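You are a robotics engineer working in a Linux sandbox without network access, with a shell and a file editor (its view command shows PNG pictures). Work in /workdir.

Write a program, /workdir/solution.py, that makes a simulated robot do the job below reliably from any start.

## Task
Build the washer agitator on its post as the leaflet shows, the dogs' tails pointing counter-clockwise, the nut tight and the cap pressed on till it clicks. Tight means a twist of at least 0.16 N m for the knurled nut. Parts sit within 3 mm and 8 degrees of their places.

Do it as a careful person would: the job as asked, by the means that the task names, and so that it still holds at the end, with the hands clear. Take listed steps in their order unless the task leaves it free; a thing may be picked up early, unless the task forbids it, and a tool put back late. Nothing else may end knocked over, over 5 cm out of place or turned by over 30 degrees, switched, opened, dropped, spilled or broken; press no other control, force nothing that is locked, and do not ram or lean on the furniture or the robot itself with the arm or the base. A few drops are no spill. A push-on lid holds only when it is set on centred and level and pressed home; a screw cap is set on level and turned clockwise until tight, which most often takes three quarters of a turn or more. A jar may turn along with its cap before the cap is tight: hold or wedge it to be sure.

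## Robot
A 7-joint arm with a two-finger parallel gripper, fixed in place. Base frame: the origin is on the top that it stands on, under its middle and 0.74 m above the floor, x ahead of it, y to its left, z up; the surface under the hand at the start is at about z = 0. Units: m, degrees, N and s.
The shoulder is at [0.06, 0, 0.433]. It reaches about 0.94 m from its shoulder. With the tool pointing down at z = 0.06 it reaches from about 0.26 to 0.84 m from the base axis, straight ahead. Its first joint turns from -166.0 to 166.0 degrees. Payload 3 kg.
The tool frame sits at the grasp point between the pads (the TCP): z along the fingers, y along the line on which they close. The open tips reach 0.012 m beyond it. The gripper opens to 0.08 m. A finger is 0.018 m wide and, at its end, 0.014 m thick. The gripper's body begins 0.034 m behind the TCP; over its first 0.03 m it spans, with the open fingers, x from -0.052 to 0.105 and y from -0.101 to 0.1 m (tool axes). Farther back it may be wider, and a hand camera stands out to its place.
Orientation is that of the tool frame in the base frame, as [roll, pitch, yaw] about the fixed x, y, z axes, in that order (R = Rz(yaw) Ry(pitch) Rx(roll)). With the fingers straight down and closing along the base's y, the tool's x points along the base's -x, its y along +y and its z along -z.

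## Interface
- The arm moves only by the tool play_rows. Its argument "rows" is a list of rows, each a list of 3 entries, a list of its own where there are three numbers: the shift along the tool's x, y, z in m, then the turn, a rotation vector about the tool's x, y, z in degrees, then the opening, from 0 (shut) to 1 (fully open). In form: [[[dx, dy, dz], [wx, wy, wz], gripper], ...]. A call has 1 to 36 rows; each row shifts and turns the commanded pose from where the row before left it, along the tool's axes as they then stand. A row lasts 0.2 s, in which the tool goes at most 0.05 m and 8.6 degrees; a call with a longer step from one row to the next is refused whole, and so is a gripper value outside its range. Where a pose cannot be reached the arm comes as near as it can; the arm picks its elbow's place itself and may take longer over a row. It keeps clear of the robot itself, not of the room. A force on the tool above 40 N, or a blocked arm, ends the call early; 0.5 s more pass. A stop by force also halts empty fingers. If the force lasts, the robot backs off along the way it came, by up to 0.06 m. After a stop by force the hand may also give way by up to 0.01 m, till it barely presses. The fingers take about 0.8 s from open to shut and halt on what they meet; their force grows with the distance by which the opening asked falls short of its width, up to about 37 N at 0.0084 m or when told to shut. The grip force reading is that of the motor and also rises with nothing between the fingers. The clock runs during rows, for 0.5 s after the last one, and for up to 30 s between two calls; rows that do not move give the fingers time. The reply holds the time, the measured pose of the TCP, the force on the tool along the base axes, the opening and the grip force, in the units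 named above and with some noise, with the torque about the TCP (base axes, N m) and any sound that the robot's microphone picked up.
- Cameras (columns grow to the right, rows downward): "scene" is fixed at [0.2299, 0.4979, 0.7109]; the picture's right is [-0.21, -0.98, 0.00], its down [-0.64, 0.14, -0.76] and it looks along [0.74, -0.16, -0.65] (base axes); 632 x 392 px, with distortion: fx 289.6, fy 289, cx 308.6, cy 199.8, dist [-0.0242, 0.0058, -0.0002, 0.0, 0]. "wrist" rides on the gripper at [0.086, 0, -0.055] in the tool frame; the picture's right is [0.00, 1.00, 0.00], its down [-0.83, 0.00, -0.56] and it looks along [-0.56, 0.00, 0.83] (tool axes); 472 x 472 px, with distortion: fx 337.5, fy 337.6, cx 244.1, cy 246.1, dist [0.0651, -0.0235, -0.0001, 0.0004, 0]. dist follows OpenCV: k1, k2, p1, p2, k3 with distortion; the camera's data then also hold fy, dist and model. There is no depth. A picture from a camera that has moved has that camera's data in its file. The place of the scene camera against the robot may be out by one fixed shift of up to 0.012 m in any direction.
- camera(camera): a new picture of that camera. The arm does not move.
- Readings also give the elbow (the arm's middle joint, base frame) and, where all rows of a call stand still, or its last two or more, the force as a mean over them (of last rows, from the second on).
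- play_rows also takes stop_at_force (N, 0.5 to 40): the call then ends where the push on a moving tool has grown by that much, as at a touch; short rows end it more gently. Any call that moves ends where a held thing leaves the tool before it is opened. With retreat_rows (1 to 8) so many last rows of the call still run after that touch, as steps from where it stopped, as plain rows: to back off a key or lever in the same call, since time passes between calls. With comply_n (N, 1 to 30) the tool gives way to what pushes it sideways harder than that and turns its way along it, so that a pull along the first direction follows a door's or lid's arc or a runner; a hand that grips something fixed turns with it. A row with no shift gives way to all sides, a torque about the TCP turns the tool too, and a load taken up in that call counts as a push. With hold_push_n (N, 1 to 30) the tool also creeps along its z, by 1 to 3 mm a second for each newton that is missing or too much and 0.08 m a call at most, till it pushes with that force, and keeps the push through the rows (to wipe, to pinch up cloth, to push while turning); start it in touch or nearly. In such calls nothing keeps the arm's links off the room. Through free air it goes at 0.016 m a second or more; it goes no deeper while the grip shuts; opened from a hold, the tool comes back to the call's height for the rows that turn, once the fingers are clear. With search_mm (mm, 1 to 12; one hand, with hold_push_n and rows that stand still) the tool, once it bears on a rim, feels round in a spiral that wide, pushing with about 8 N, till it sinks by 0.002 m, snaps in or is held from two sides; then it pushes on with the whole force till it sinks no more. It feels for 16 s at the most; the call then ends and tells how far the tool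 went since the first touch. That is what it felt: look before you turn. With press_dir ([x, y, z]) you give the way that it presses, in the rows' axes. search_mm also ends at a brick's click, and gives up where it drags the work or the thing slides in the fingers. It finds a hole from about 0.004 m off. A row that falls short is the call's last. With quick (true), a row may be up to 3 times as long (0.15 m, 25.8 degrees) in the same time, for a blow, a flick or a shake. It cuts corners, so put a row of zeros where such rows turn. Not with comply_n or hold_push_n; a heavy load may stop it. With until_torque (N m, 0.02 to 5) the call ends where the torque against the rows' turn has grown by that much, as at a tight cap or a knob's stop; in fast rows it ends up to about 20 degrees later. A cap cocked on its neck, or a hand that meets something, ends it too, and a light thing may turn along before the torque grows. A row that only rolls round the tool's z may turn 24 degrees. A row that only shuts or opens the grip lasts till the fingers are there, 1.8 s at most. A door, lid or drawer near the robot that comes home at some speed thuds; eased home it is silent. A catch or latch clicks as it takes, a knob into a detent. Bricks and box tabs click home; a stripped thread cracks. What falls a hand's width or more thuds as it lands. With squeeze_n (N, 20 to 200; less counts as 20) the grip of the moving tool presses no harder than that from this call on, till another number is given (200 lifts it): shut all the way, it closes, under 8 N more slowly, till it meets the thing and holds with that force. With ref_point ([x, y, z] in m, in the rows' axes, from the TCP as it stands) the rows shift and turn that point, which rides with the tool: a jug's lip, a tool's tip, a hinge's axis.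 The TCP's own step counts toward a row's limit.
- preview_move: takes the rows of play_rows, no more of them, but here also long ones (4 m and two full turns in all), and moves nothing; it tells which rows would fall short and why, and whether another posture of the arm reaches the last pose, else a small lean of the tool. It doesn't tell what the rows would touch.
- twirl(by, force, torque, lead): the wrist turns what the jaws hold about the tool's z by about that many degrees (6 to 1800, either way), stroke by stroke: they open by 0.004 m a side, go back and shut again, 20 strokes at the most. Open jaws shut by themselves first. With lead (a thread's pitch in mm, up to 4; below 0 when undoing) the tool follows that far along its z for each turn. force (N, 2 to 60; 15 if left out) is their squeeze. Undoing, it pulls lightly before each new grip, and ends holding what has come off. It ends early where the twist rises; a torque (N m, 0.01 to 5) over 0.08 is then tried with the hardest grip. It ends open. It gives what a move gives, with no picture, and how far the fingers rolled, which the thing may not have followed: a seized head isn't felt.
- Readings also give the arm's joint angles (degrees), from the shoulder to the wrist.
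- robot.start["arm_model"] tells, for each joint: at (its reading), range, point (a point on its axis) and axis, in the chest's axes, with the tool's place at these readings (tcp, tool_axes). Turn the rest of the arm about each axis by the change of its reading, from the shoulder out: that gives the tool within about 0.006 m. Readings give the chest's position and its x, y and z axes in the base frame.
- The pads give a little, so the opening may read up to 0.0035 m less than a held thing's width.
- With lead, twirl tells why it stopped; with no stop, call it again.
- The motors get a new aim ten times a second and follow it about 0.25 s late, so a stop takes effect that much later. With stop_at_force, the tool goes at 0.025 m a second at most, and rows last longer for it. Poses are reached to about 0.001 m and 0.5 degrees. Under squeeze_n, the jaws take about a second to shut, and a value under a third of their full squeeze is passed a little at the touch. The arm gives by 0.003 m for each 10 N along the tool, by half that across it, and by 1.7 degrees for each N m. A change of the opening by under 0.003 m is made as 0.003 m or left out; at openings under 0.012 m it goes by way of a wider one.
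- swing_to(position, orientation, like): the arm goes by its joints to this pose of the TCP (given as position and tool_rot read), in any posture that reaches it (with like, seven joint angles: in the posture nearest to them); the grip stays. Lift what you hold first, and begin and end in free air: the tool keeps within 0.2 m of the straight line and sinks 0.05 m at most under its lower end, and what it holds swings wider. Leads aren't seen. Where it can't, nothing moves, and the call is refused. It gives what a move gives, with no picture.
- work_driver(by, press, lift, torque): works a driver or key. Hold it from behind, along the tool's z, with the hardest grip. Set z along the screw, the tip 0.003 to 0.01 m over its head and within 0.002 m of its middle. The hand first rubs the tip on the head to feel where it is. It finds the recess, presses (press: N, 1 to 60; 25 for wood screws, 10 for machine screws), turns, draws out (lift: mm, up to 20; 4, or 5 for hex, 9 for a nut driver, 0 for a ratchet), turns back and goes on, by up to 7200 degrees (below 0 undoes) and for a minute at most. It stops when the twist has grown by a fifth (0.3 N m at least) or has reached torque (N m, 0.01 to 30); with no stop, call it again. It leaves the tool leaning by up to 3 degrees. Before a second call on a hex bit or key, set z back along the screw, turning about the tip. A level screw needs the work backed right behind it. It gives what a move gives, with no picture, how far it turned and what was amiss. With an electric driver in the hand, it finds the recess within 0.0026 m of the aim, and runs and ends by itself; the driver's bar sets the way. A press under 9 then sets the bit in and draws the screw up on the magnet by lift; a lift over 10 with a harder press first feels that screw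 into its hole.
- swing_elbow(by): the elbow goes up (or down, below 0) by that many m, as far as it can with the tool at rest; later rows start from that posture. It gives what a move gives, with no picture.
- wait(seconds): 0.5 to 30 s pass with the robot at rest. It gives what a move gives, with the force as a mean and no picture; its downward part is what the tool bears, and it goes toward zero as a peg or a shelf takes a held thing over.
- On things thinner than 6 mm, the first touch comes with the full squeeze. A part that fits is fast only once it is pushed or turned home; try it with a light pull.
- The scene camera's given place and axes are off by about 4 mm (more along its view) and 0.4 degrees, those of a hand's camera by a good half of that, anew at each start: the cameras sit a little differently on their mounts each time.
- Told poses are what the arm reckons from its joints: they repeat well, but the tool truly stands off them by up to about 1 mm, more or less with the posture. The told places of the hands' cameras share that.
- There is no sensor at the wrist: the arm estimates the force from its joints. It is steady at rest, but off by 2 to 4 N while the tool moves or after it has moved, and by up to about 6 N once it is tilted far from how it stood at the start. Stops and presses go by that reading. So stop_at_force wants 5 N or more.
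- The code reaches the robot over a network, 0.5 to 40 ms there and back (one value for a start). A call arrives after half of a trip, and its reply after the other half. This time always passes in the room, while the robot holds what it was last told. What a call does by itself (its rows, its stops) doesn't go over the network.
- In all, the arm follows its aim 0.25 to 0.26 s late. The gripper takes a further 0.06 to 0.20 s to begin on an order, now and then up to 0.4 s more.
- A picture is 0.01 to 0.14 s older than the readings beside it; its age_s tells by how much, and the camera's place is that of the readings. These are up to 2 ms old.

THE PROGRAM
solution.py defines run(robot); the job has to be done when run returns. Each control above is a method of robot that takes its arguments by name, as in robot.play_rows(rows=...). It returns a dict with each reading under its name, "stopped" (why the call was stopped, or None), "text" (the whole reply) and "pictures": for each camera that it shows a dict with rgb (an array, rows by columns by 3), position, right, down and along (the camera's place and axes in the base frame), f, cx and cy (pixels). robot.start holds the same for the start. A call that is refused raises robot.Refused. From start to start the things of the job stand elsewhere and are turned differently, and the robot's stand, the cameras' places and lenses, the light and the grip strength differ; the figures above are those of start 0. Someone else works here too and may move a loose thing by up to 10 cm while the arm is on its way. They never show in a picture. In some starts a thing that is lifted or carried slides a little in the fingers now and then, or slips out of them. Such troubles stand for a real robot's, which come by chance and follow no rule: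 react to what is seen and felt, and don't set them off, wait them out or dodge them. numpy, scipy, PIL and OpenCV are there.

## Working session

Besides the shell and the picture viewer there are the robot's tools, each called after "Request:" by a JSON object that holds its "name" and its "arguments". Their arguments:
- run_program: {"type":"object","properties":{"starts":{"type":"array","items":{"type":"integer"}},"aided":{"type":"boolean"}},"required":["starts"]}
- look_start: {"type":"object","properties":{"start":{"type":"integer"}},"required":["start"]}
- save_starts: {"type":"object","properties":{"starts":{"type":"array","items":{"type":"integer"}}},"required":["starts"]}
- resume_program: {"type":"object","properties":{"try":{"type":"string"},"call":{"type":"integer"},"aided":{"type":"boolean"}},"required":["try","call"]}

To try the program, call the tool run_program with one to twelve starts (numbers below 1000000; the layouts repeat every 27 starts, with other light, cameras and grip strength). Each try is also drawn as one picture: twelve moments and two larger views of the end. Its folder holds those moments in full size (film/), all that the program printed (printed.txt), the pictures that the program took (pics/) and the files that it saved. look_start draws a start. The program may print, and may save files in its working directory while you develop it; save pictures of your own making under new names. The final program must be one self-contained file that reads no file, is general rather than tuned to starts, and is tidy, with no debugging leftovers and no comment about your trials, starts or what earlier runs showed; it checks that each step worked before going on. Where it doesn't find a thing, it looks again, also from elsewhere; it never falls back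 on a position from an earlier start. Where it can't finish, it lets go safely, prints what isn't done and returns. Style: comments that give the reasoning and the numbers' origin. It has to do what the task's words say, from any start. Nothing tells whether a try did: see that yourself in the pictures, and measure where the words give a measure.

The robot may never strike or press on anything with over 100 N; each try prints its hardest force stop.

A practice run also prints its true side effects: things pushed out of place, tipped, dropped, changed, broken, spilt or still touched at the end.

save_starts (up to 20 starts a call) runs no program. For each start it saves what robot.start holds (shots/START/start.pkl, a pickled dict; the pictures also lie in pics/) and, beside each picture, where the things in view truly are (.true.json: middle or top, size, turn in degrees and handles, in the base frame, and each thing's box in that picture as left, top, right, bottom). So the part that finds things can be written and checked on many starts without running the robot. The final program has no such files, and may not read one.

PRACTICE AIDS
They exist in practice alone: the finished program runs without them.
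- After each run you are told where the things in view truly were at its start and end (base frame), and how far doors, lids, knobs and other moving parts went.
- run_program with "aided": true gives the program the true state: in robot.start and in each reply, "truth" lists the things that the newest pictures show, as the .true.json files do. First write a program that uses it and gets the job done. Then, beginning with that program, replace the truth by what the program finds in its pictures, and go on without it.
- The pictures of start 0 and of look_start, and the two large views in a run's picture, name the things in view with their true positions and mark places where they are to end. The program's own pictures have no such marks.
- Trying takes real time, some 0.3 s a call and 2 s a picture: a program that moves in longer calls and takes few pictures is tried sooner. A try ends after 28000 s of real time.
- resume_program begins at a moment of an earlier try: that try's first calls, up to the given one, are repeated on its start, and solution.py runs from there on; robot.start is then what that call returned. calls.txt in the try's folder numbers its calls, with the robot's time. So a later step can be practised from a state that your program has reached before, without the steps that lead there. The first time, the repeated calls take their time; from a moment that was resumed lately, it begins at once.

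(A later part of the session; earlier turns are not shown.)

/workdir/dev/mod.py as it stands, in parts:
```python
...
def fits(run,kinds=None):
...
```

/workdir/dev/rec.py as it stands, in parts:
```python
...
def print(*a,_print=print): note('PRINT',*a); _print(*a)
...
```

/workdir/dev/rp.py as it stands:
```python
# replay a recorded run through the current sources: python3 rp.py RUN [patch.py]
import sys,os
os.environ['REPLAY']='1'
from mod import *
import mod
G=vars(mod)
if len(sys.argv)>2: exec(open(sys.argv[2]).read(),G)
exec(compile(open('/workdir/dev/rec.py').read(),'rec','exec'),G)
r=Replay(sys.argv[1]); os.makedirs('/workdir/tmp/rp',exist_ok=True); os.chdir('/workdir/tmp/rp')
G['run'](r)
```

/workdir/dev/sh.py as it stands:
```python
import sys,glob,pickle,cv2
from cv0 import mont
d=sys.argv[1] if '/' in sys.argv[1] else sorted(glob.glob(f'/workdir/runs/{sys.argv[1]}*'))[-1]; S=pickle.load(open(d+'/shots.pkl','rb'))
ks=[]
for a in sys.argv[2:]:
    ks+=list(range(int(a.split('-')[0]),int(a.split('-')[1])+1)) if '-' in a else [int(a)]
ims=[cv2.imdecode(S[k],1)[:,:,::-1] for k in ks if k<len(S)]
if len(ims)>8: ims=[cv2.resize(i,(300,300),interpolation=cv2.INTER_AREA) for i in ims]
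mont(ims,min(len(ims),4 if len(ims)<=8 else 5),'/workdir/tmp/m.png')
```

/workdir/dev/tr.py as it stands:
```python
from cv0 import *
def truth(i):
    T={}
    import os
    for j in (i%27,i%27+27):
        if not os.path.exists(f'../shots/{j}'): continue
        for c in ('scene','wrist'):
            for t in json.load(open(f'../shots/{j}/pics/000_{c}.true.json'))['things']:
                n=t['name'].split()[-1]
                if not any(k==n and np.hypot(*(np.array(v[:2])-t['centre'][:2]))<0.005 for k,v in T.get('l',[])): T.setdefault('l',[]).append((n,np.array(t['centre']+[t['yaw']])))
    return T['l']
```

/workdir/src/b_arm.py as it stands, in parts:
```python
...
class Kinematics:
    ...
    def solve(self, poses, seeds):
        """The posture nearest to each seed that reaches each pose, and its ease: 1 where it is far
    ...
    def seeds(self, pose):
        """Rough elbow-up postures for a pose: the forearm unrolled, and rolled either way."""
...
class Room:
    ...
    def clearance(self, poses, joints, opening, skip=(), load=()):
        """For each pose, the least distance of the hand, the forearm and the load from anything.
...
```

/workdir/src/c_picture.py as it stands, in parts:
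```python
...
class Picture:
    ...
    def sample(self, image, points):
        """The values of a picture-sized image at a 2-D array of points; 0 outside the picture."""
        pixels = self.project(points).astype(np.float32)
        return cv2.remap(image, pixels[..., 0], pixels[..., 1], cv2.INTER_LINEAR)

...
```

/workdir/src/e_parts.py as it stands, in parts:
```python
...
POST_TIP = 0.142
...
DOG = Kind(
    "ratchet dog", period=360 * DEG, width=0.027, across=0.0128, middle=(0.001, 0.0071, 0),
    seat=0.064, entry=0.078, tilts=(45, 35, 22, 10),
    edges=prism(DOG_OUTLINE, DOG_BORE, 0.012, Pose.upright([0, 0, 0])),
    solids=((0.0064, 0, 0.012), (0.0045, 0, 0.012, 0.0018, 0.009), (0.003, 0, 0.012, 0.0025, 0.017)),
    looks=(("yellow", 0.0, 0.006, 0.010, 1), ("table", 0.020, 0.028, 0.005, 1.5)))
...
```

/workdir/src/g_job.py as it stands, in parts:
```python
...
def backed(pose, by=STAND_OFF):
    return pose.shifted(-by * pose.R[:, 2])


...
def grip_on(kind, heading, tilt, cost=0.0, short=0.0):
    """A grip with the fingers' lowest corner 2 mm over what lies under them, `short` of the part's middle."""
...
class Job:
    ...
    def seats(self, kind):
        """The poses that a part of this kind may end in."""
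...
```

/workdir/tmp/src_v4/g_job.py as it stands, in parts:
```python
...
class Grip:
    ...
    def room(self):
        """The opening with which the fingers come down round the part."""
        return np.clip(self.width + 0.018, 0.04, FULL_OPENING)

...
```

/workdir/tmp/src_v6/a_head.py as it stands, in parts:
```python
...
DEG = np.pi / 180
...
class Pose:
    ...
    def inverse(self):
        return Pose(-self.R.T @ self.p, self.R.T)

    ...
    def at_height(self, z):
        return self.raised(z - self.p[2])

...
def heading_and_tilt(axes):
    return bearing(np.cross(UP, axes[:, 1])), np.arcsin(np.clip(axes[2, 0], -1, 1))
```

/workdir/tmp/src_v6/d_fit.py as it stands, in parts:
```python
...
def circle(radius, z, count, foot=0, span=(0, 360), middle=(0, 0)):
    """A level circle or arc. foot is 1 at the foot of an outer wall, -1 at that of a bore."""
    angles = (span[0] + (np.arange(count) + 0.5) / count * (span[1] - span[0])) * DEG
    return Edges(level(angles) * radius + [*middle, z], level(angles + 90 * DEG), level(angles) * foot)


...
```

```bash
cd /workdir; cat dev/nt.sh dev/nr.sh; dev/nt.sh 029_start16 "TROUBLE in relocate" 14 3 1 190; echo; dev/nt.sh 029_start19 "above 40\|force on the tool\|blocked" 22 14 1 230
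```

```text
#!/bin/bash
# nt.sh RUN pattern before after
grep -n -m${5:-1} -B$3 -A$4 "$2" /workdir/runs/$1/notes.txt | sed 's/^[0-9]*[-:]//; s/the commanded pose is now the measured one//; s/stop_at_force/stop/; s/ lean0.0//; s/ r\[ *-\?0\. \+-\?0\. \+-\?0\. *\]//' | cut -c1-${6:-170}
#!/bin/bash
# nr.sh RUN first_call last_call [width]: notes between two call numbers
awk -v a=$2 -v b=$3 '{if(match($0,/#[0-9]+/)) k=substr($0,RSTART+1,RLENGTH-1)+0} k>=a&&k<=b' /workdir/runs/$1/notes.txt | sed 's/the commanded pose is now the measured one//; s/stop_at_force/stop/; s/ lean0.0//; s/ r\[ *-\?0\. \+-\?0\. \+-\?0\. *\]//' | cut -c1-${4:-160} | head -70
  #175 play_ 1  t246.6 p[446.7 -38.6 138.0] F[3.8, -1.0, -0.9] o79.8 g0.0  
  #176 swing 0  t247.7 p[452.2 -7.7 166.5] F[3.9, -0.7, -0.4] o79.8 g0.0 [-10, 16, 0, 144, 45, 46, 26] 
 L74 #177 et cam m0.73 p[439.4 30.2 60.2] yaw2.0 d[-1.3 0.3 -0.0] r[0.  0.  1.9]
 L75 #177 et dog m0.98 p[467.2 30.8 64.2] yaw1.1 d[-0.2 0.5 0.0] r[-0.  -0.   1.1]
 L76 #177 et dog m1.00 p[438.9 58.6 64.2] yaw91.7 d[0.4 0.4 0.0] r[-0.  -0.   1.7]
 L77 #177 et dog m0.38 p[410.3 26.6 64.2] yaw-177.7 d[1.1 3.6 0.0] r[-0.   0.   2.3]
 L78 #177 et dog m1.00 p[439.5 2.7 64.2] yaw-89.2 d[-0.5 0.1 0.0] r[ 0.  -0.   0.7]
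install ratchet dog  
inspect ratchet dog
  #178 swing 0  t250.8 p[738.4 26.3 171.4] F[0.7, -0.2, 2.0] o79.8 g0.2 [10, 56, -1, 70, -26, 78, -40] 
 L79 #179 et dog m0.98 p[721.1 -8.5 0.2] yaw56.4 d[2.0 -1.3 0.0] r[ 0.   0.  11.4] postures 0.98 0.69 0.69 0.77
  #180 swing 0  t253.3 p[712.4 -6.2 77.2] F[1.8, -0.5, 0.3] o79.8 g0.1 [-1, 50, 1, 98, -1, 31, -60] 
 L80 #181 et dog m1.00 p[720.9 -9.0 0.2] yaw55.1 d[1.4 -3.4 -0.0] r[ 0.  -0.  10.1] postures 1.00 0.54 0.53 0.84
relocate ratchet dog 
TROUBLE in relocate: there is no free place for the ratchet dog
TROUBLE in install: there is no free place for the ratchet dog
PRINT Fitting the ratchet dog: there is no free place for the ratchet dog.
install ratchet dog  

 L79 #179 et dog m1.00 p[517.8 130.5 64.1] yaw1.9 d[-0.2 0.2 0.0] r[-0.  -0.   1.8]
install ratchet dog  
inspect ratchet dog
  #180 swing 0  t289.8 p[790.5 299.8 174.0] F[0.7, 0.0, 2.5] o79.6 g0.0 [17, 60, 0, 66, 42, 51, 80] 
 L80 #181 et dog m1.00 p[790.0 329.1 0.1] yaw10.8 d[0.4 -2.6 0.0] r[ 0.  -0.  10.8] postures 1.00 0.75 0.73 0.92
  #182 swing 0  t297.1 p[775.6 333.3 76.7] F[-0.3, 0.5, 0.7] o79.6 g0.1 [26, 69, -1, 67, -4, 30, -166] 
 L81 #183 et dog m0.98 p[789.9 328.7 0.1] yaw10.9 d[1.3 -0.9 -0.0] r[ 0.   0.  10.9] postures 0.98 0.55 0.56 0.78
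relocate ratchet dog 
pick ratchet dog 
  grip cost 0.1 heading 11 tilt 20
  #184 play_ 1  t301.6 p[775.6 333.3 76.6] F[-0.3, 0.6, 0.6] o44.6 g0.0  
  #185 swing 0  t302.6 p[763.4 330.8 82.2] F[0.9, -0.1, 0.4] o44.6 g0.0 [26, 64, -1, 77, -12, 20, -155] 
 L82 #186 et dog m0.86 p[789.9 328.6 0.1] yaw10.9 d[-0.0 -0.1 -0.0]
  #187 play_ 6  t304.4 p[774.5 333.0 49.0] F[-1.5, -0.1, 0.0] o44.6 g0.0  
  #188 play_ 9 {'stop': 8} t306.8 p[786.6 335.5 16.3] F[0.4, -1.1, 1.1] o44.6 g0.1  
 L83 #189 et dog m0.95 p[789.7 328.8 0.1] yaw11.2 d[-0.1 0.3 -0.0] r[-0.   0.   0.3]
  #190 play_ 1  t307.9 p[786.6 335.5 16.3] F[0.4, -1.1, 1.1] o25.5 g36.2  
  #191 play_ 7  t309.9 p[772.9 332.5 66.1] F[0.1, -0.4, 0.7] o25.5 g35.7  
 L84 #192 et dog m0.90 p[775.9 325.5 49.5] yaw10.6 lean0.2 d[-0.2 -0.4 -0.4] r[-0.  -0.2 -0.5]
put_down 
  #193 swing 0  t311.9 p[614.2 345.5 56.9] F[2.1, 1.6, 1.5] o25.5 g36.1 [33, 52, -1, 109, -3, -2, -175] 
  #194 play_ 11 {'stop': 6} t314.6 p[615.1 346.2 16.4] F[-0.1, 1.1, 4.9] o25.5 g35.8  
  #195 play_ 1  t315.6 p[614.6 345.3 14.4] F[0.3, 0.1, 1.6] o35.5 g0.0  stopped in row 1: the force on the tool passed its limit at 40 N (the readings are from after the stop); 
  #196 play_ 8  t317.7 p[593.4 333.0 80.6] F[0.0, 1.6, -0.3] o35.5 g0.1  
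  #197 play_ 1  t319.0 p[593.5 333.0 80.6] F[0.1, 1.6, -0.3] o79.6 g0.1  
inspect ratchet dog
  #198 swing 0  t320.2 p[586.0 321.7 173.7] F[0.7, 0.7, 0.7] o79.6 g0.0 [36, 35, -6, 130, -8, -19, -170] 
 L85 #199 et dog m1.00 p[620.4 340.8 0.1] yaw30.9 d[-1.1 -2.8 0.0] r[  0.    0.  -14.1] postures 1.00 0.77 0.67 0.89
  #200 swing 0  t322.9 p[622.3 351.4 77.4] F[0.3, -0.3, 2.5] o79.6 g0.1 [30, 52, 2, 96, -3, 33, -176] 
 L86 #201 et dog m0.98 p[620.7 341.0 0.1] yaw30.0 d[4.9 -1.8 -0.0] r[ 0.  0. 30.] postures 0.98 0.50 0.48 0.84
pick ratchet dog 
  grip cost 4.3 heading -150 tilt 22
  #202 play_ 1  t327.4 p[622.3 351.6 77.6] F[0.3, -0.2, 2.6] o44.6 g0.0  
  #203 swing 0  t332.4 p[643.7 362.3 81.6] F[0.2, -1.0, -0.6] o44.6 g0.2 [32, 69, -1, 57, 2, 76, 1] 
 L87 #204 et dog m1.00 p[620.6 341.4 0.1] yaw30.3 d[0.1 0.5 -0.0] r[ 0.  -0.   0.3]
  #205 play_ 6  t334.2 p[631.7 356.2 48.9] F[-0.3, -1.8, -1.8] o44.6 g0.0  
  #206 play_ 10 {'stop': 8} t336.7 p[620.6 349.8 16.3] F[0.7, -1.3, -0.3] o44.6 g0.0  
```

View /workdir/runs/029_start16/film.png

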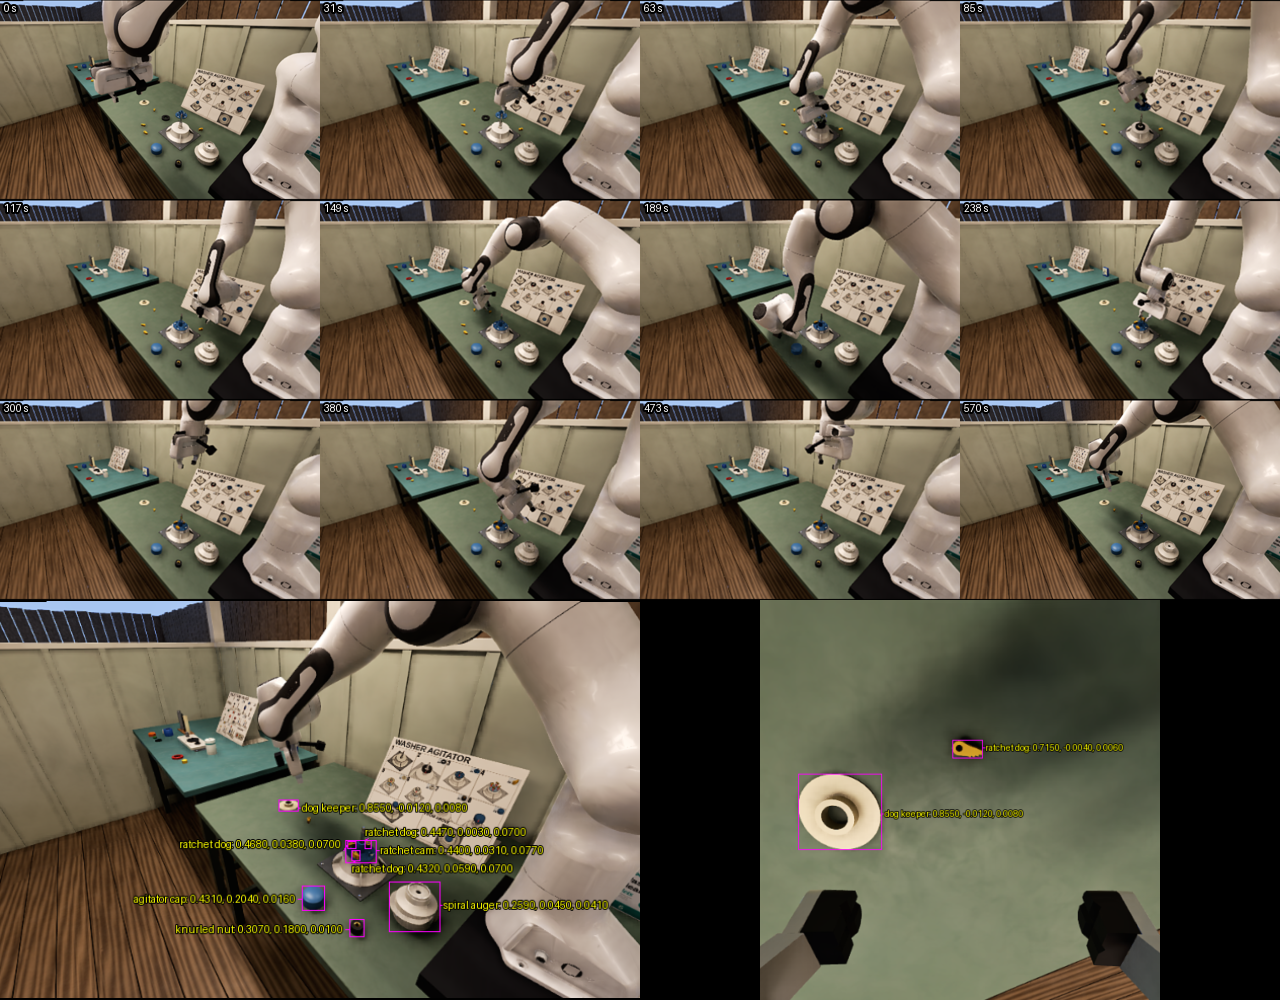

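```bash
cd /workdir/dev; cat > p1.py <<'E'
_sg=Job.setting_grips
def sg(self,kind):
    g=_sg(self,kind)
    if kind is DOG:
        import builtins
        builtins.print('stack',len(self.bench.stack),'grips',[(round(heading_and_tilt(x.tool.R)[1]/DEG),round(x.cost,1)) for x in g])
        if not g:
            arm=self.arm; kin=arm.kinematics; bench=self.bench
            builtins.print(np.degrees(kin.low),np.degrees(kin.high))
            seat=self.seats(DOG)[0]
            for tilt in (0,5,10,15,22,35,45):
                tool=grip_on(DOG,np.pi,tilt*DEG).tool
                poses=[seat.at_height(POST_TIP+0.02)*tool,seat*tool,backed(seat*tool)]
                for seed in kin.seeds(poses[0]):
                    out=[];j=[seed]
                    for p in poses:
                        j,e=kin.solve([p],j); out.append((np.degrees(j[0]).round().astype(int).tolist(),round(e[0],2),round(1000*arm.room.clearance([p],j,0.035,[bench.base,*bench.stack])[0])))
                    builtins.print(tilt,out)
            raise SystemExit
    return g
Job.setting_grips=sg
E
python3 rp.py 029_start16 p1.py 2>&1 | cut -c1-220
```

```text
stack 2 grips [(45, np.float64(0.3)), (35, np.float64(0.6)), (22, np.float64(0.9)), (10, np.float64(1.2))]
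stack 2 grips [(45, np.float64(0.1)), (35, np.float64(0.4)), (22, np.float64(0.7)), (10, np.float64(1.0))]
stack 3 grips [(45, np.float64(0.4)), (35, np.float64(0.7)), (22, np.float64(0.9)), (10, np.float64(2.0))]
stack 4 grips [(45, np.float64(0.4)), (35, np.float64(0.7)), (22, np.float64(0.9)), (10, np.float64(2.3))]
stack 5 grips []
[-164.  -99. -164.    6. -164.  -33. -209.] [164.  99. 164. 174. 164. 179. 119.]
0 [([4, 4, 0, 164, 0, 12, -176], np.float64(0.64), 97), ([4, 27, 0, 158, 0, -5, -176], np.float64(1.0), 61), ([4, 11, 0, 163, 0, 6, -176], np.float64(0.67), 96)]
0 [([8, 4, -4, 164, 2, 12, 119], np.float64(0.0), 97), ([21, 29, -3, 150, 71, 2, 119], np.float64(0.0), 61), ([34, 13, -22, 161, 34, 9, 119], np.float64(0.0), 100)]
0 [([3, 4, 1, 164, 0, 12, -176], np.float64(0.64), 97), ([4, 27, 0, 158, 1, -5, -177], np.float64(1.0), 61), ([4, 11, 0, 163, 0, 6, -176], np.float64(0.67), 96)]
5 [([3, 4, 0, 167, -4, 4, -173], np.float64(0.21), 80), ([5, 29, -1, 160, -1, -14, -175], np.float64(0.89), 61), ([6, 11, -2, 167, 1, -3, -177], np.float64(0.42), 75)]
5 [([14, 4, -9, 167, 5, 4, 119], np.float64(0.0), 80), ([-9, 32, 23, 156, 51, -16, 119], np.float64(0.0), 61), ([31, 13, -13, 162, 59, 2, 119], np.float64(0.0), 100)]
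5 [([2, 4, 1, 167, -5, 4, -173], np.float64(0.21), 80), ([5, 29, -1, 160, -1, -14, -175], np.float64(0.89), 61), ([6, 11, -2, 167, 2, -3, -177], np.float64(0.42), 75)]
10 [([11, 5, -3, 169, 14, -5, -186], np.float64(0.0), 68), ([6, 31, -1, 162, 0, -23, -176], np.float64(0.64), 61), ([7, 12, -1, 170, 3, -12, -178], np.float64(0.21), 58)]
10 [([30, 7, -12, 164, 59, -2, 119], np.float64(0.0), 91), ([29, 32, -12, 142, 133, 4, 66], np.float64(0.8), 61), ([31, 16, -10, 155, 104, -1, 98], np.float64(0.14), 100)]
10 [([-9, 6, 0, 165, -57, -2, -133], np.float64(0.0), 58), ([-7, 31, 2, 139, -146, 0, -39], np.float64(0.92), 61), ([-8, 15, -4, 154, -107, -3, -84], np.float64(0.05), 96)]
15 [([7, 7, 0, 172, 7, -14, -180], np.float64(0.09), 53), ([5, 34, 0, 163, 2, -32, -177], np.float64(0.0), 61), ([6, 15, 0, 172, 4, -23, -178], np.float64(0.04), 42)]
15 [([19, 11, -1, 151, 125, -6, 72], np.float64(0.02), 100), ([19, 30, -9, 140, 164, 5, 28], np.float64(0.0), 61), ([20, 17, -9, 147, 161, -2, 31], np.float64(0.18), 100)]
15 [([-11, 10, 0, 154, -115, -3, -76], np.float64(0.04), 100), ([-6, 30, 5, 140, -162, 6, -21], np.float64(0.07), 61), ([-8, 16, 3, 149, -150, -1, -34], np.float64(0.46), 100)]
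22 [([7, 11, -1, 174, 4, -27, -178], np.float64(0.0), 38), ([7, 38, -1, 164, 2, -33, -176], np.float64(0.0), 40), ([8, 21, -1, 174, 3, -33, -176], np.float64(0.0), 26)]
22 [([22, 10, -15, 148, 164, 0, 12], np.float64(0.0), 100), ([29, 29, -18, 145, 164, 15, 27], np.float64(0.0), 55), ([32, 14, -22, 153, 164, 8, 20], np.float64(0.0), 92)]
22 [([-2, 10, 2, 149, -164, 1, -15], np.float64(0.0), 100), ([-5, 28, 6, 145, -164, 15, -11], np.float64(0.0), 55), ([-7, 13, 8, 153, -164, 8, -12], np.float64(0.0), 92)]
35 [([11, 22, -4, 174, 4, -33, -176], np.float64(0.0), 26), ([11, 45, -4, 169, 3, -33, -172], np.float64(0.0), -6), ([13, 34, -4, 174, 4, -33, -172], np.float64(0.0), -5)]
35 [([6, 5, -2, 157, 164, 17, -3], np.float64(0.0), 84), ([10, 26, -5, 153, 164, 33, 3], np.float64(0.0), 46), ([12, 10, -6, 163, 164, 28, 1], np.float64(0.0), 45)]
35 [([2, 5, 1, 157, -164, 17, -4], np.float64(0.0), 84), ([1, 26, 2, 153, -164, 33, -2], np.float64(0.0), 46), ([1, 10, 3, 163, -164, 28, -2], np.float64(0.0), 45)]
45 [([11, 29, -2, 174, 5, -33, -175], np.float64(0.0), 9), ([13, 48, -3, 174, 6, -33, -171], np.float64(0.0), -44), ([18, 44, -4, 174, 8, -33, -167], np.float64(0.0), -31)]
45 [([5, 3, -1, 164, 164, 32, -2], np.float64(0.0), 52), ([6, 26, -1, 159, 164, 50, 1], np.float64(0.0), 27), ([6, 12, -1, 170, 164, 47, 0], np.float64(0.0), 5)]
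45 [([4, 4, 1, 164, -164, 32, -2], np.float64(0.0), 52), ([5, 26, 0, 158, -164, 50, 0], np.float64(0.0), 31), ([6, 12, 0, 170, -164, 47, 0], np.float64(0.0), 5)]
calls 182 real 33 cpu 37
```

```bash
cd /workdir; dev/nt.sh 029_start18 "slid in the fingers" 16 62 1 170 | grep -v "^TROUBLE in install" | head -90
```

```text
  grip cost 0.5 heading -150 tilt 44
  #26 play_ 1  t42.4 p[421.1 185.7 168.3] F[0.5, 1.4, -0.3] o72.1 g0.0  
  #27 swing 0  t43.7 p[426.1 204.8 67.3] F[-1.1, 0.1, 1.8] o72.1 g0.0 [28, 44, 2, 114, -2, 66, 1] 
 L5 #28 g ring m0.86 p[381.9 180.0 0.4] yaw0.0 d[0.1 0.8 -0.0]
  #29 play_ 6  t45.4 p[404.4 193.1 42.7] F[0.8, 1.1, 0.9] o72.1 g0.0  
  #30 play_ 9 {'stop': 8} t47.7 p[383.8 181.1 17.4] F[2.3, 1.0, 0.9] o72.1 g0.0  
 L6 #31 g ring m0.60 p[381.6 179.6 0.4] yaw0.0 d[-0.3 -0.4 -0.0]
  #32 play_ 1  t49.4 p[383.8 181.1 17.3] F[2.3, 1.1, 0.8] o52.0 g43.1  
  #33 play_ 7  t51.3 p[407.5 195.2 57.9] F[0.8, -0.4, 0.3] o52.0 g43.6  
 L7 #34 g ring m0.73 p[405.4 194.0 39.6] yaw-0.0 lean0.2 d[-0.3 -0.3 -1.3] r[-0.1 -0.2 -0. ]
  #35 swing 0  t52.7 p[407.4 194.9 180.4] F[2.0, 0.7, -0.3] o51.0 g38.4 [28, 26, 1, 124, -1, 74, 0] 
  #36 swing 0  t54.3 p[492.4 29.6 180.1] F[1.4, 2.6, -0.6] o51.0 g38.9 [3, 30, 0, 116, 2, 77, 2] 
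set_on 
  #37 play_ 4 {'stop': 8} t55.6 p[492.4 29.7 179.9] F[1.5, 2.4, -0.6] o51.0 g39.1  
 L8 #38 g ring m0.40 p[489.3 29.6 161.7] yaw-30.0 lean2.3 d[0.8 0.1 0.1] r[ 0.  -2.3  0. ]
 L9 #38 g ring m0.74 p[491.9 29.7 156.7] yaw-30.6 lean13.1 d[-1.8 -0.0 4.1] r[-0.  13.1  0. ]
TROUBLE in set_on: the bearing ring has slid in the fingers
PRINT Fitting the bearing ring: the bearing ring has slid in the fingers.
install bearing ring  
empty_hand
  #39 play_ 3 {'stop': 12} t56.9 p[492.4 29.7 179.9] F[1.4, 2.5, -0.6] o51.0 g39.1  
put_aside
put_down 
  #40 swing 0  t58.1 p[491.7 29.8 220.5] F[2.2, 0.7, 0.7] o51.0 g38.9 [3, 26, 0, 116, 2, 82, 2] 
  #41 swing 0  t60.0 p[340.7 243.2 220.4] F[0.0, 0.4, -0.5] o51.0 g38.8 [46, 17, 0, 131, -10, 75, -8] 
  #42 swing 0  t61.4 p[341.2 242.2 57.0] F[2.9, 0.4, 1.4] o51.0 g39.1 [45, 41, 0, 125, -12, 58, -4] 
  #43 play_ 11 {'stop': 6} t64.3 p[340.7 241.7 20.6] F[1.7, 0.7, 2.8] o51.0 g39.4  stopped in row 11: TOUCH
  #44 play_ 1  t65.2 p[340.7 241.6 20.5] F[2.2, 0.8, 1.7] o60.9 g0.1  
  #45 play_ 8  t67.3 p[364.8 284.2 71.3] F[1.1, -0.3, -0.3] o60.9 g0.0  
  #46 play_ 1  t68.4 p[364.8 284.2 71.2] F[1.0, -0.3, -0.2] o79.9 g0.0  
resume_on_post bearing ring
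  #47 swing 0  t71.2 p[490.8 -12.0 192.7] F[-0.9, 0.2, 0.1] o79.9 g0.1 [-3, 9, 1, 150, 0, 20, -91] 
  #49 swing 0  t76.5 p[489.4 71.4 192.4] F[1.6, -0.6, 0.9] o79.9 g0.0 [13, 10, -3, 150, 1, 21, 98] 
 L10 #50 g ring m0.05 p[492.7 35.5 50.4] yaw0.1 d[2.9 5.5 0.0]
 L11 #50 g ring m0.14 p[492.8 35.5 50.5] yaw0.1 lean0.5 d[0.1 -0.0 0.0] r[0.1 0.5 0. ]
 L12 #50 g ring m0.04 p[488.9 35.8 53.4] yaw0.1 d[-0.9 5.9 0.0]
 L13 #50 g ring m0.08 p[488.9 35.8 53.4] yaw0.1 lean0.5 d[0.0 0.0 -0.1] r[-0.5 -0.2  0. ]
 L14 #50 g ring m0.11 p[487.7 35.3 56.4] yaw0.1 d[-2.1 5.4 0.0]
 L15 #50 g ring m0.09 p[487.7 35.3 56.4] yaw0.1 lean0.2 d[0.0 0.0 -0.0] r[-0.   0.2 -0. ]
 L16 #50 g ring m0.10 p[488.0 33.9 59.4] yaw0.1 d[-1.8 3.9 0.0]
 L17 #50 g ring m0.08 p[488.0 33.9 59.4] yaw0.1 lean0.2 d[-0.0 0.0 -0.0] r[-0.2 -0.2 -0. ]
 L18 #50 g ring m0.13 p[487.1 32.1 62.4] yaw0.1 d[-2.6 2.2 0.0]
 L19 #50 g ring m0.08 p[487.2 32.1 62.4] yaw0.1 lean0.1 d[0.0 0.0 -0.0] r[-0.1 -0.   0. ]
 L20 #50 g ring m0.16 p[487.1 30.1 65.4] yaw0.1 d[-2.6 0.2 -0.0]
 L21 #50 g ring m0.14 p[487.1 30.1 65.5] yaw0.1 lean0.2 d[-0.0 -0.0 0.1] r[ 0.1  0.1 -0. ]
 L22 #50 g ring m0.14 p[487.3 28.7 68.4] yaw0.1 d[-2.5 -1.3 -0.0]
 L23 #50 g ring m0.09 p[487.3 28.7 68.4] yaw0.1 lean0.2 d[0.0 0.0 -0.1] r[ 0.1 -0.1 -0. ]
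survey_again
  #51 swing 0  t79.8 p[489.9 29.9 400.1] F[0.4, -0.3, 0.5] o79.9 g0.0 [4, -18, 0, 143, 0, 55, 0] 
  #52 swing 0  t83.0 p[489.6 29.6 399.8] F[0.5, 0.9, 0.5] o79.9 g0.1 [2, -18, 1, 143, 1, 55, 104] 
  #54 swing 0  t85.1 p[489.6 30.2 399.6] F[1.5, 1.6, 1.0] o79.9 g0.0 [6, -18, -2, 143, -1, 55, 45] 
  #56 swing 0  t87.2 p[489.8 29.9 399.8] F[1.7, 0.5, -1.0] o79.9 g0.0 [6, -18, -2, 143, 0, 55, -15] 
  #58 swing 0  t89.3 p[489.8 30.0 399.7] F[2.0, 1.4, 0.0] o79.9 g0.0 [7, -18, -3, 143, -1, 55, -74] 
  #60 swing 0  t91.5 p[489.8 30.3 400.6] F[0.9, 0.7, -0.4] o79.9 g0.1 [8, -18, -3, 143, -1, 55, -134] 
  #62 swing 0  t93.6 p[489.5 30.2 399.7] F[-0.4, 1.2, -0.4] o79.9 g0.0 [8, -18, -4, 143, -1, 55, -194] 
  parts eper[494 -123]  dog[599 217]  dog[494 185]  dog[775 -79]  dog[816 194]  cam[852 64] cap[265 59] uger[317 -99] ring[342 237]  nut[640 180]
inspect bearing ring
  #64 swing 0  t102.2 p[353.3 274.3 168.4] F[1.7, 1.7, 1.1] o79.9 g0.1 [46, 21, 2, 133, -18, 58, -12] 
 L24 #65 g ring m0.69 p[338.8 240.0 0.4] yaw0.0 d[-0.3 0.4 -0.0]
pick bearing ring 
  grip cost 0.8 heading -165 tilt 44
  #66 play_ 1  t103.4 p[353.3 274.3 168.4] F[1.7, 1.7, 1.2] o71.7 g0.0  
  #67 swing 0  t104.9 p[387.1 253.5 67.6] F[2.0, 2.9, 1.0] o71.7 g0.0 [33, 43, 0, 117, 14, 64, 7] 
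 L25 #68 g ring m0.89 p[339.3 240.4 0.4] yaw-0.0 d[0.5 0.4 -0.0]
  #69 play_ 6  t106.6 p[364.5 246.8 42.5] F[1.4, 0.2, 0.4] o71.7 g0.1  
  #70 play_ 10 {'stop': 8} t109.1 p[340.6 241.0 17.1] F[1.8, 2.4, 0.0] o71.7 g0.1  
 L26 #71 g ring m0.54 p[339.2 240.1 0.4] yaw-0.0 d[-0.1 -0.3 -0.0]
  #72 play_ 1  t110.8 p[340.7 241.0 17.1] F[1.7, 2.5, 0.0] o52.7 g43.1  
  #73 play_ 7  t112.7 p[367.6 248.1 57.6] F[1.6, 1.0, -0.4] o52.7 g43.0  
 L27 #74 g ring m0.68 p[366.2 247.8 39.0] yaw-0.0 lean0.4 d[-0.2 -0.6 -1.9] r[-0.   0.4 -0. ]
  #75 swing 0  t114.3 p[368.1 248.2 219.7] F[0.3, 0.8, -0.9] o52.7 g43.1 [32, 20, 1, 126, 12, 76, 10] 
  #76 swing 0  t116.0 p[490.9 30.7 219.6] F[0.6, 1.0, -0.5] o52.7 g43.3 [14, 22, 0, 123, -22, 76, -18] 
  #77 swing 0  t116.8 p[490.6 30.9 180.6] F[1.0, 0.3, 0.2] o52.7 g43.4 [13, 27, 0, 122, -23, 72, -16] 
set_on 
  #78 play_ 4 {'stop': 8} t118.1 p[490.7 31.1 180.6] F[0.9, 0.2, 0.3] o52.7 g43.2  
 L28 #79 g ring m0.63 p[489.6 30.1 161.6] yaw29.9 lean0.4 d[-0.2 -0.0 -0.4] r[-0.1  0.4 -0. ]
 L29 #79 base m0.86 p[489.4 30.1 0.4] yaw0.1 d[-0.4 0.2 0.0]
  #80 play_ 3  t119.3 p[490.7 31.1 180.6] F[0.9, 0.2, 0.2] o52.7 g42.8  
```

```bash
cd /workdir/dev; cat > t32.py <<'E'
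from mod import *
F=[f for f in fits('029_start16',['ratchet cam'])]
ims=[]
for f in F:
    if f['match']>0.6: print(f['i'],f['k'],f['who'],round(f['match'],2),np.round(f['pose'].inverse()(f['picture'].camera.p),3))
E
python3 t32.py
```

```text
5 25 bench_measure 0.82 [0.002 0.114 0.265]
16 51 bench_measure 0.93 [-0.     0.     0.277]
17 54 check_place 0.84 [0.026 0.006 0.184]
18 57 check_place 0.91 [-0.02  -0.006  0.133]
19 60 measure 0.86 [-0.02  -0.006  0.134]
20 65 measure 0.7 [-0.02  -0.006  0.135]
22 68 measure 0.77 [-0.02  -0.005  0.135]
24 71 measure 0.84 [-0.02  -0.006  0.135]
25 75 set_on 0.87 [0.027 0.007 0.186]
38 111 hover 0.83 [-0.011  0.007  0.214]
40 114 hover 0.81 [-0.009  0.007  0.136]
42 122 find_dogs 0.77 [0.001 0.    0.2  ]
54 138 hover 0.89 [-0.006 -0.008  0.216]
56 141 hover 0.84 [-0.007 -0.006  0.136]
58 149 find_dogs 0.78 [-0.    -0.002  0.2  ]
69 165 hover 0.92 [0.008 0.009 0.216]
71 168 hover 0.79 [0.006 0.008 0.136]
74 177 find_dogs 0.73 [0.002 0.001 0.2  ]
81 186 find_dogs 0.76 [ 0.001 -0.001  0.2  ]
88 208 find_dogs 0.74 [-0.001 -0.001  0.201]
95 230 find_dogs 0.73 [-0.    -0.001  0.2  ]
102 262 find_dogs 0.71 [-0.    -0.001  0.2  ]
109 284 find_dogs 0.76 [-0.    -0.001  0.2  ]
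116 306 find_dogs 0.72 [ 0.    -0.001  0.2  ]
123 338 find_dogs 0.72 [0.003 0.001 0.2  ]
```

```bash
cd /workdir/dev; cat > t32.py <<'E'
from mod import *
F={f['i']:f for f in fits('029_start16',['ratchet cam'])}
ims=[]
def rect(f,z,half=0.042,n=600):
    p=f['picture']; s=np.linspace(-half,half,n); X,Y=np.meshgrid(s,-s)
    im=p.sample(p.rgb,f['pose'](np.dstack([X,Y,np.full_like(X,z)]))); im=np.clip(im*1.4,0,255).astype(np.uint8).copy()
    for v in range(-40,41,10):
        u=int((v/1000+half)/(2*half)*(n-1)); cv2.line(im,(u,0),(u,8),(255,255,255)); cv2.line(im,(0,u),(8,u),(255,255,255))
        for w in range(-40,41,10): cv2.circle(im,(u,int((w/1000+half)/(2*half)*(n-1))),1,(255,0,0),-1)
    return im
ims=[rect(F[18],0.004),rect(F[74],0.012),rect(F[5],0.004),rect(F[19],0.004)]
cv2.imwrite('../tmp/m.png',np.vstack([np.hstack(ims[:2]),np.hstack(ims[2:])])[:,:,::-1])
E
python3 t32.py
```

```text
(no output)
```

View /workdir/tmp/m.png

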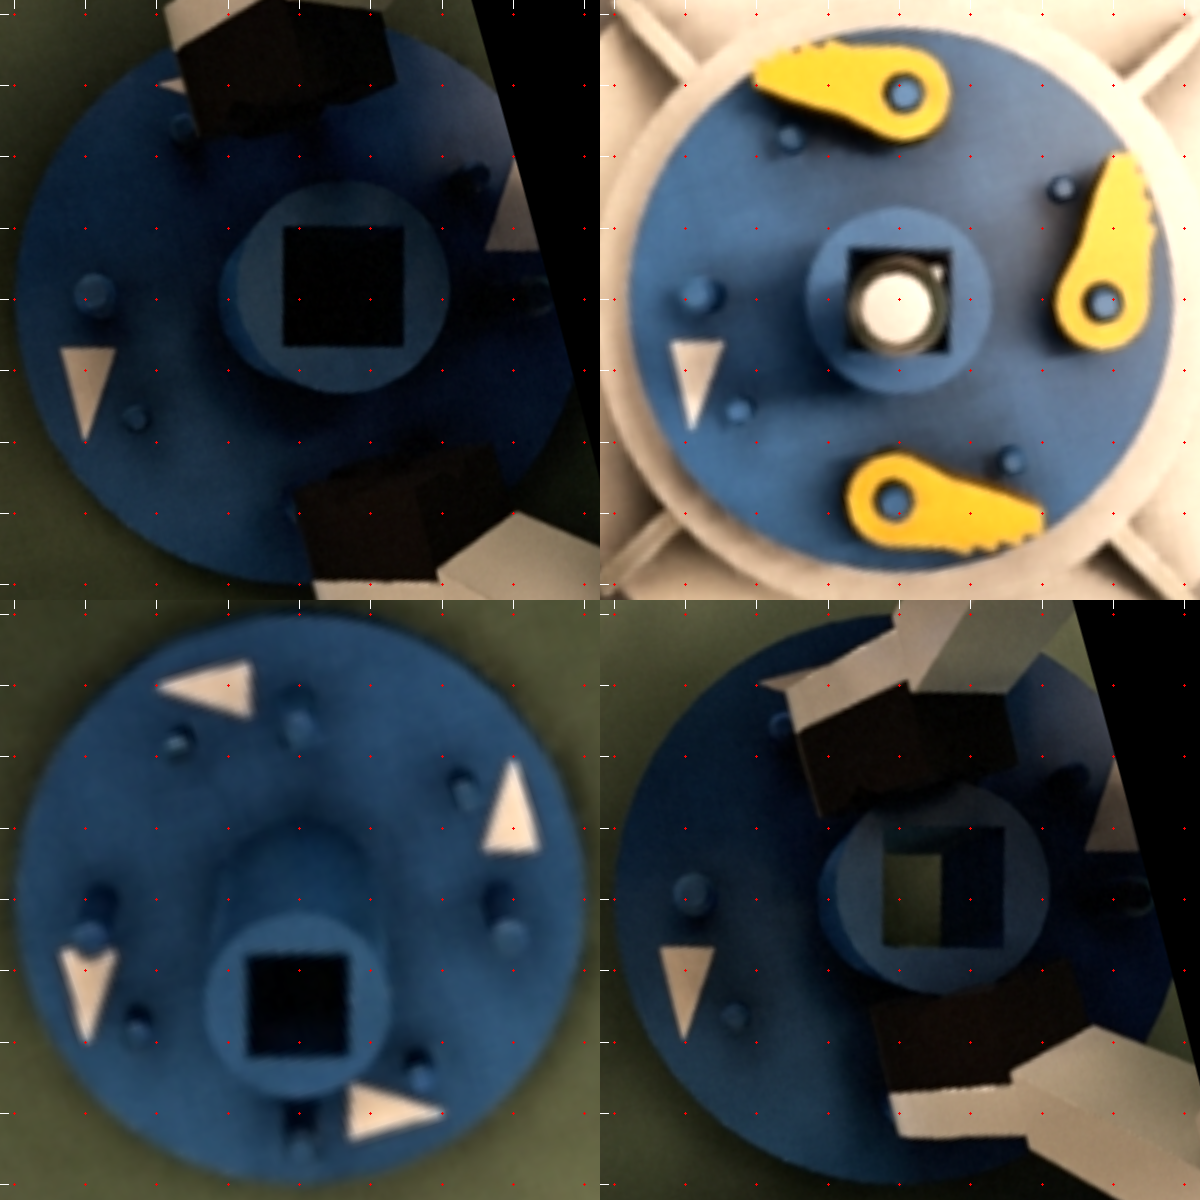

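```bash
cd /workdir; dev/nr.sh 029_start18 81 125 170 | grep -v "swing\|m0.[012]" | head -60; echo ....; dev/nt.sh 029_start18 "TROUBLE in set_on: the cap" 16 30 1 200 | grep -v "swing\|m0.[012]"
```

```text
  #81 play_ 23 {'stop': 8} t124.4 p[490.9 31.3 81.7] F[1.8, 1.6, -0.2] o52.7 g42.9  
 L30 #82 g ring m0.71 p[489.8 30.2 62.9] yaw29.9 lean0.1 d[0.1 0.1 0.2] r[ 0.1 -0.3  0. ]
 L31 #82 base m0.79 p[489.6 30.2 0.1] yaw0.1 d[-0.2 0.3 -0.4]
  #83 play_ 3  t125.5 p[490.9 31.3 81.9] F[1.8, 1.8, -0.2] o52.7 g43.3  
  #84 play_ 4 {'stop': 6} t126.8 p[490.8 31.1 67.1] F[1.6, 0.9, 1.0] o52.7 g43.3  
 L32 #85 g ring m0.76 p[489.7 30.1 48.8] yaw29.9 lean0.3 d[-0.1 -0.1 0.5] r[-0.1  0.3 -0. ]
  #86 play_ 1  t127.8 p[490.8 31.1 67.0] F[1.5, 0.7, 0.2] o62.9 g0.0  
  #87 play_ 8  t129.9 p[526.0 66.2 117.0] F[0.9, 0.0, 0.5] o62.9 g0.0  
  #88 play_ 1  t130.8 p[526.1 66.2 116.9] F[0.9, -0.1, 0.6] o79.9 g0.1  
 L33 #89 g ring m0.86 p[488.9 29.7 46.6] yaw30.1 d[-0.8 -0.1 -3.5]
TROUBLE in set_on: the bearing ring has not stayed in its place
TROUBLE in install: the bearing ring has not stayed in its place
PRINT Fitting the bearing ring: the bearing ring has not stayed in its place.
install bearing ring  
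empty_hand
  #90 play_ 8  t132.9 p[560.3 101.0 167.3] F[-0.3, -0.3, -0.4] o79.9 g0.0  
  #91 play_ 1  t133.7 p[560.2 100.9 167.3] F[-0.4, -0.4, -0.5] o79.9 g0.0  
  #92 play_ 1  t134.4 p[560.3 100.9 167.3] F[-0.3, -0.4, -0.4] o79.9 g0.0  
resume_on_post bearing ring
 L34 #96 g ring m0.45 p[490.0 29.1 50.4] yaw0.1 d[0.2 -0.8 -0.0]
 L35 #96 g ring m0.43 p[489.9 29.1 50.3] yaw0.1 lean0.9 d[-0.0 0.0 -0.1] r[-0.7 -0.5  0. ]
 L36 #96 g ring m0.36 p[488.9 27.9 53.4] yaw0.1 d[-0.8 -2.0 -0.0]
 L38 #96 g ring m0.35 p[489.3 26.3 56.4] yaw0.1 d[-0.5 -3.7 -0.0]
 L40 #96 g ring m0.42 p[487.1 24.1 59.4] yaw0.1 d[-2.7 -5.8 -0.0]
survey_again
  parts eper[494 -124]  dog[599 216]  dog[494 185]  dog[776 -79]  dog[816 194]  cam[851 64] cap[265 59] uger[317 -99]  nut[640 180] ring[56 222]
inspect bearing ring
 L48 #111 g ring m0.32 p[49.7 191.2 0.4] yaw-0.0 d[-7.7 -5.4 0.0]
TROUBLE in inspect: the bearing ring is not where it was
TROUBLE in install: the bearing ring is not where it was
PRINT Fitting the bearing ring: the bearing ring is not where it was.
install bearing ring  
empty_hand
  #112 play_ 8  t170.9 p[56.6 374.7 184.0] F[2.3, -1.0, 0.5] o79.9 g0.1  
  #113 play_ 1  t171.6 p[56.6 374.7 183.9] F[2.3, -1.0, 0.6] o79.9 g0.0  
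  #114 play_ 1  t172.3 p[56.6 374.7 184.0] F[2.4, -1.0, 0.5] o79.9 g0.1  
resume_on_post bearing ring
 L49 #118 g ring m0.49 p[490.4 29.4 50.4] yaw0.1 d[0.6 -0.5 -0.0]
 L50 #118 g ring m0.49 p[490.4 29.6 49.9] yaw0.1 lean2.1 d[-0.0 0.2 -0.6] r[ 0.4 -2.1 -0. ]
 L53 #118 g ring m0.35 p[488.2 25.8 56.4] yaw0.1 d[-1.6 -4.2 -0.0]
....
  #376 play_ 4 {'stop': 8} t683.5 p[490.2 30.1 184.7] F[1.7, 1.1, 1.2] o55.1 g42.9  
 L185 #377 cap m0.62 p[491.2 30.2 162.0] yaw-14.8 lean2.6 d[-1.1 0.1 -0.8] r[ 0.1  2.7 -0. ]
 L186 #377 base m0.60 p[489.3 30.0 0.3] yaw-0.1 d[-0.5 0.1 -0.1] r[-0.  -0.  -0.1]
  #378 play_ 3  t684.7 p[489.3 29.7 185.2] F[2.1, 1.6, 0.3] o55.1 g43.0  
  #379 play_ 9 {'stop': 8} t687.0 p[489.1 29.6 158.7] F[0.3, 1.4, 1.1] o55.1 g42.8  
 L187 #380 cap m0.71 p[489.2 29.7 135.8] yaw-14.8 lean0.2 d[-0.3 0.0 -0.3] r[ 0.   0.3 -0. ]
 L188 #380 base m0.48 p[489.3 29.8 0.3] yaw0.4 d[-0.5 -0.1 -0.1] r[-0.  -0.   0.3]
  #381 play_ 3  t688.2 p[489.1 29.6 158.7] F[0.4, 1.4, 1.0] o55.1 g43.0  
press_on  
  #382 play_ 3 {'stop': 6} t689.3 p[489.6 30.0 148.1] F[0.6, 3.1, 4.9] o55.1 g42.7  
  #383 play_ 4 {'hold_push_n': 25, 'search_mm': 2.5} t692.5 p[490.0 29.3 146.9] F[1.7, 2.2, 2.2] o55.1 g42.6  the tool went since the first touch: [0.0, -0.0005, -0.001] | heard: snap | stopped in row
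 L189 #384 cap m0.81 p[490.8 29.5 123.9] yaw-14.8 lean1.5 d[-0.1 0.0 -0.0] r[ 0.  -0.1 -0. ]
  #385 play_ 1  t693.8 p[490.0 29.3 146.8] F[1.6, 2.1, 0.8] o65.3 g0.0  
  #386 play_ 8  t695.9 p[530.9 28.9 204.1] F[1.5, 2.6, 1.2] o65.3 g0.1  
  #387 play_ 1  t696.8 p[530.9 28.9 204.0] F[1.6, 2.5, 1.1] o79.9 g0.0  
 L190 #388 cap m1.00 p[489.7 29.5 122.6] yaw-14.6 d[0.5 -0.3 -3.7]
TROUBLE in set_on: the cap has not stayed in its place
TROUBLE in install: the cap has not stayed in its place
PRINT Fitting the cap: the cap has not stayed in its place.
install cap  
empty_hand
  #389 play_ 8  t699.0 p[571.7 29.4 260.3] F[1.2, 2.1, 1.1] o79.9 g0.1  
  #390 play_ 1  t699.7 p[571.7 29.5 260.3] F[1.3, 2.1, 1.0] o79.9 g0.0  
  #391 play_ 1  t700.4 p[571.7 29.5 260.3] F[1.2, 2.0, 1.0] o79.9 g0.0  
resume_on_post cap
 L191 #395 cap m0.66 p[490.1 28.8 126.4] yaw0.1 d[0.4 -1.2 -0.0]
 L192 #395 cap m0.60 p[490.3 28.8 125.5] yaw0.1 lean0.5 d[0.1 0.0 -0.9] r[ 0.5  0.2 -0. ]
 L193 #395 cap m0.48 p[490.9 27.4 129.4] yaw0.1 d[1.1 -2.5 -0.0]
 L195 #395 cap m0.32 p[490.8 27.0 132.4] yaw0.1 d[1.0 -3.0 -0.0]
 L197 #395 cap m0.46 p[491.8 22.9 135.4] yaw0.1 d[2.0 -7.1 -0.0]
PRINT The agitator is built.
  #396 play_ 5  t710.8 p[488.8 71.5 339.4] F[0.4, 2.0, 0.2] o79.9 g0.1  
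```

```bash
cd /workdir/dev; python3 sh.py 029_start18 33 34 35 49 190 191 9 188; grep -c . ../runs/029_start18/notes.txt; python3 - <<'E'
from mod import *
for run in ('029_start18','029_start15','029_start17','029_start19','029_start20','028_start9','028_start10','028_start11','028_start14'):
    out=[]
    for f in fits(run):
        if f['who']=='set_on': out.append(f"{f['kind'].name[-4:]} {1000*(f['pose'].p[2]-f['kind'].seat):.1f} m{f['match']:.2f}")
    f=fits(run,['bearing ring'])[-1]; p=f['picture']; print(run,((p.tool.inverse()*p.camera).p*1000).round(1),out)
E
```

```text
573
029_start18 [ 87.5   0.1 -58.3] ['ring -3.4 m0.86', ' cam -2.2 m0.65', 'eper -0.5 m0.89', 'uger -0.8 m0.91', ' nut -0.1 m0.74', 'cap -3.4 m1.00']
029_start15 [ 84.   -0.5 -53.4] ['ring -1.9 m0.86', ' cam -0.9 m0.76', 'eper 0.5 m0.80', 'uger -0.3 m0.91', ' nut -0.2 m0.77', 'cap -2.0 m0.97']
029_start17 [ 88.8   0.2 -55.4] ['ring -1.0 m0.93', ' cam -0.5 m0.83', 'eper 0.8 m0.91', 'uger 0.1 m0.84', ' nut -0.3 m0.87', 'cap -1.0 m0.97']
029_start19 [ 84.    0.8 -54.4] ['ring -0.5 m0.93', ' cam -0.4 m0.87', 'eper 0.2 m0.91', 'uger 0.4 m0.92', ' nut 0.6 m0.88', 'cap -0.8 m1.00']
029_start20 [ 87.2  -0.9 -56.3] ['ring -2.1 m0.90', ' cam -1.4 m0.77', 'eper -0.1 m0.85', 'uger -0.3 m0.85', ' nut -1.1 m0.81', 'cap -2.0 m1.00']
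028_start9 [ 82.1   2.6 -52.1] ['ring -0.7 m0.91', ' cam -0.6 m0.85', 'eper 0.1 m0.86', 'uger 0.3 m0.92', ' nut -0.5 m0.95', 'cap -0.1 m1.00']
028_start10 [ 86.4   0.2 -55.7] ['ring -0.3 m0.92', ' cam -0.1 m0.92', 'eper 0.1 m0.93', 'uger 0.5 m0.90', ' nut -0.4 m0.92', 'cap -0.4 m1.00']
028_start11 [ 83.8   0.2 -51.6] ['ring -0.7 m0.95', ' cam -0.6 m0.92', 'eper -0.2 m0.95', 'uger -0.3 m0.90', ' nut -0.2 m0.91', 'cap -0.5 m1.00']
028_start14 [ 87.3   0.7 -55.5] ['ring -1.2 m0.90', ' cam -0.6 m0.86', 'eper 0.3 m0.88', 'uger 0.2 m0.87', ' nut -0.6 m0.88', 'cap -1.0 m1.00']
```

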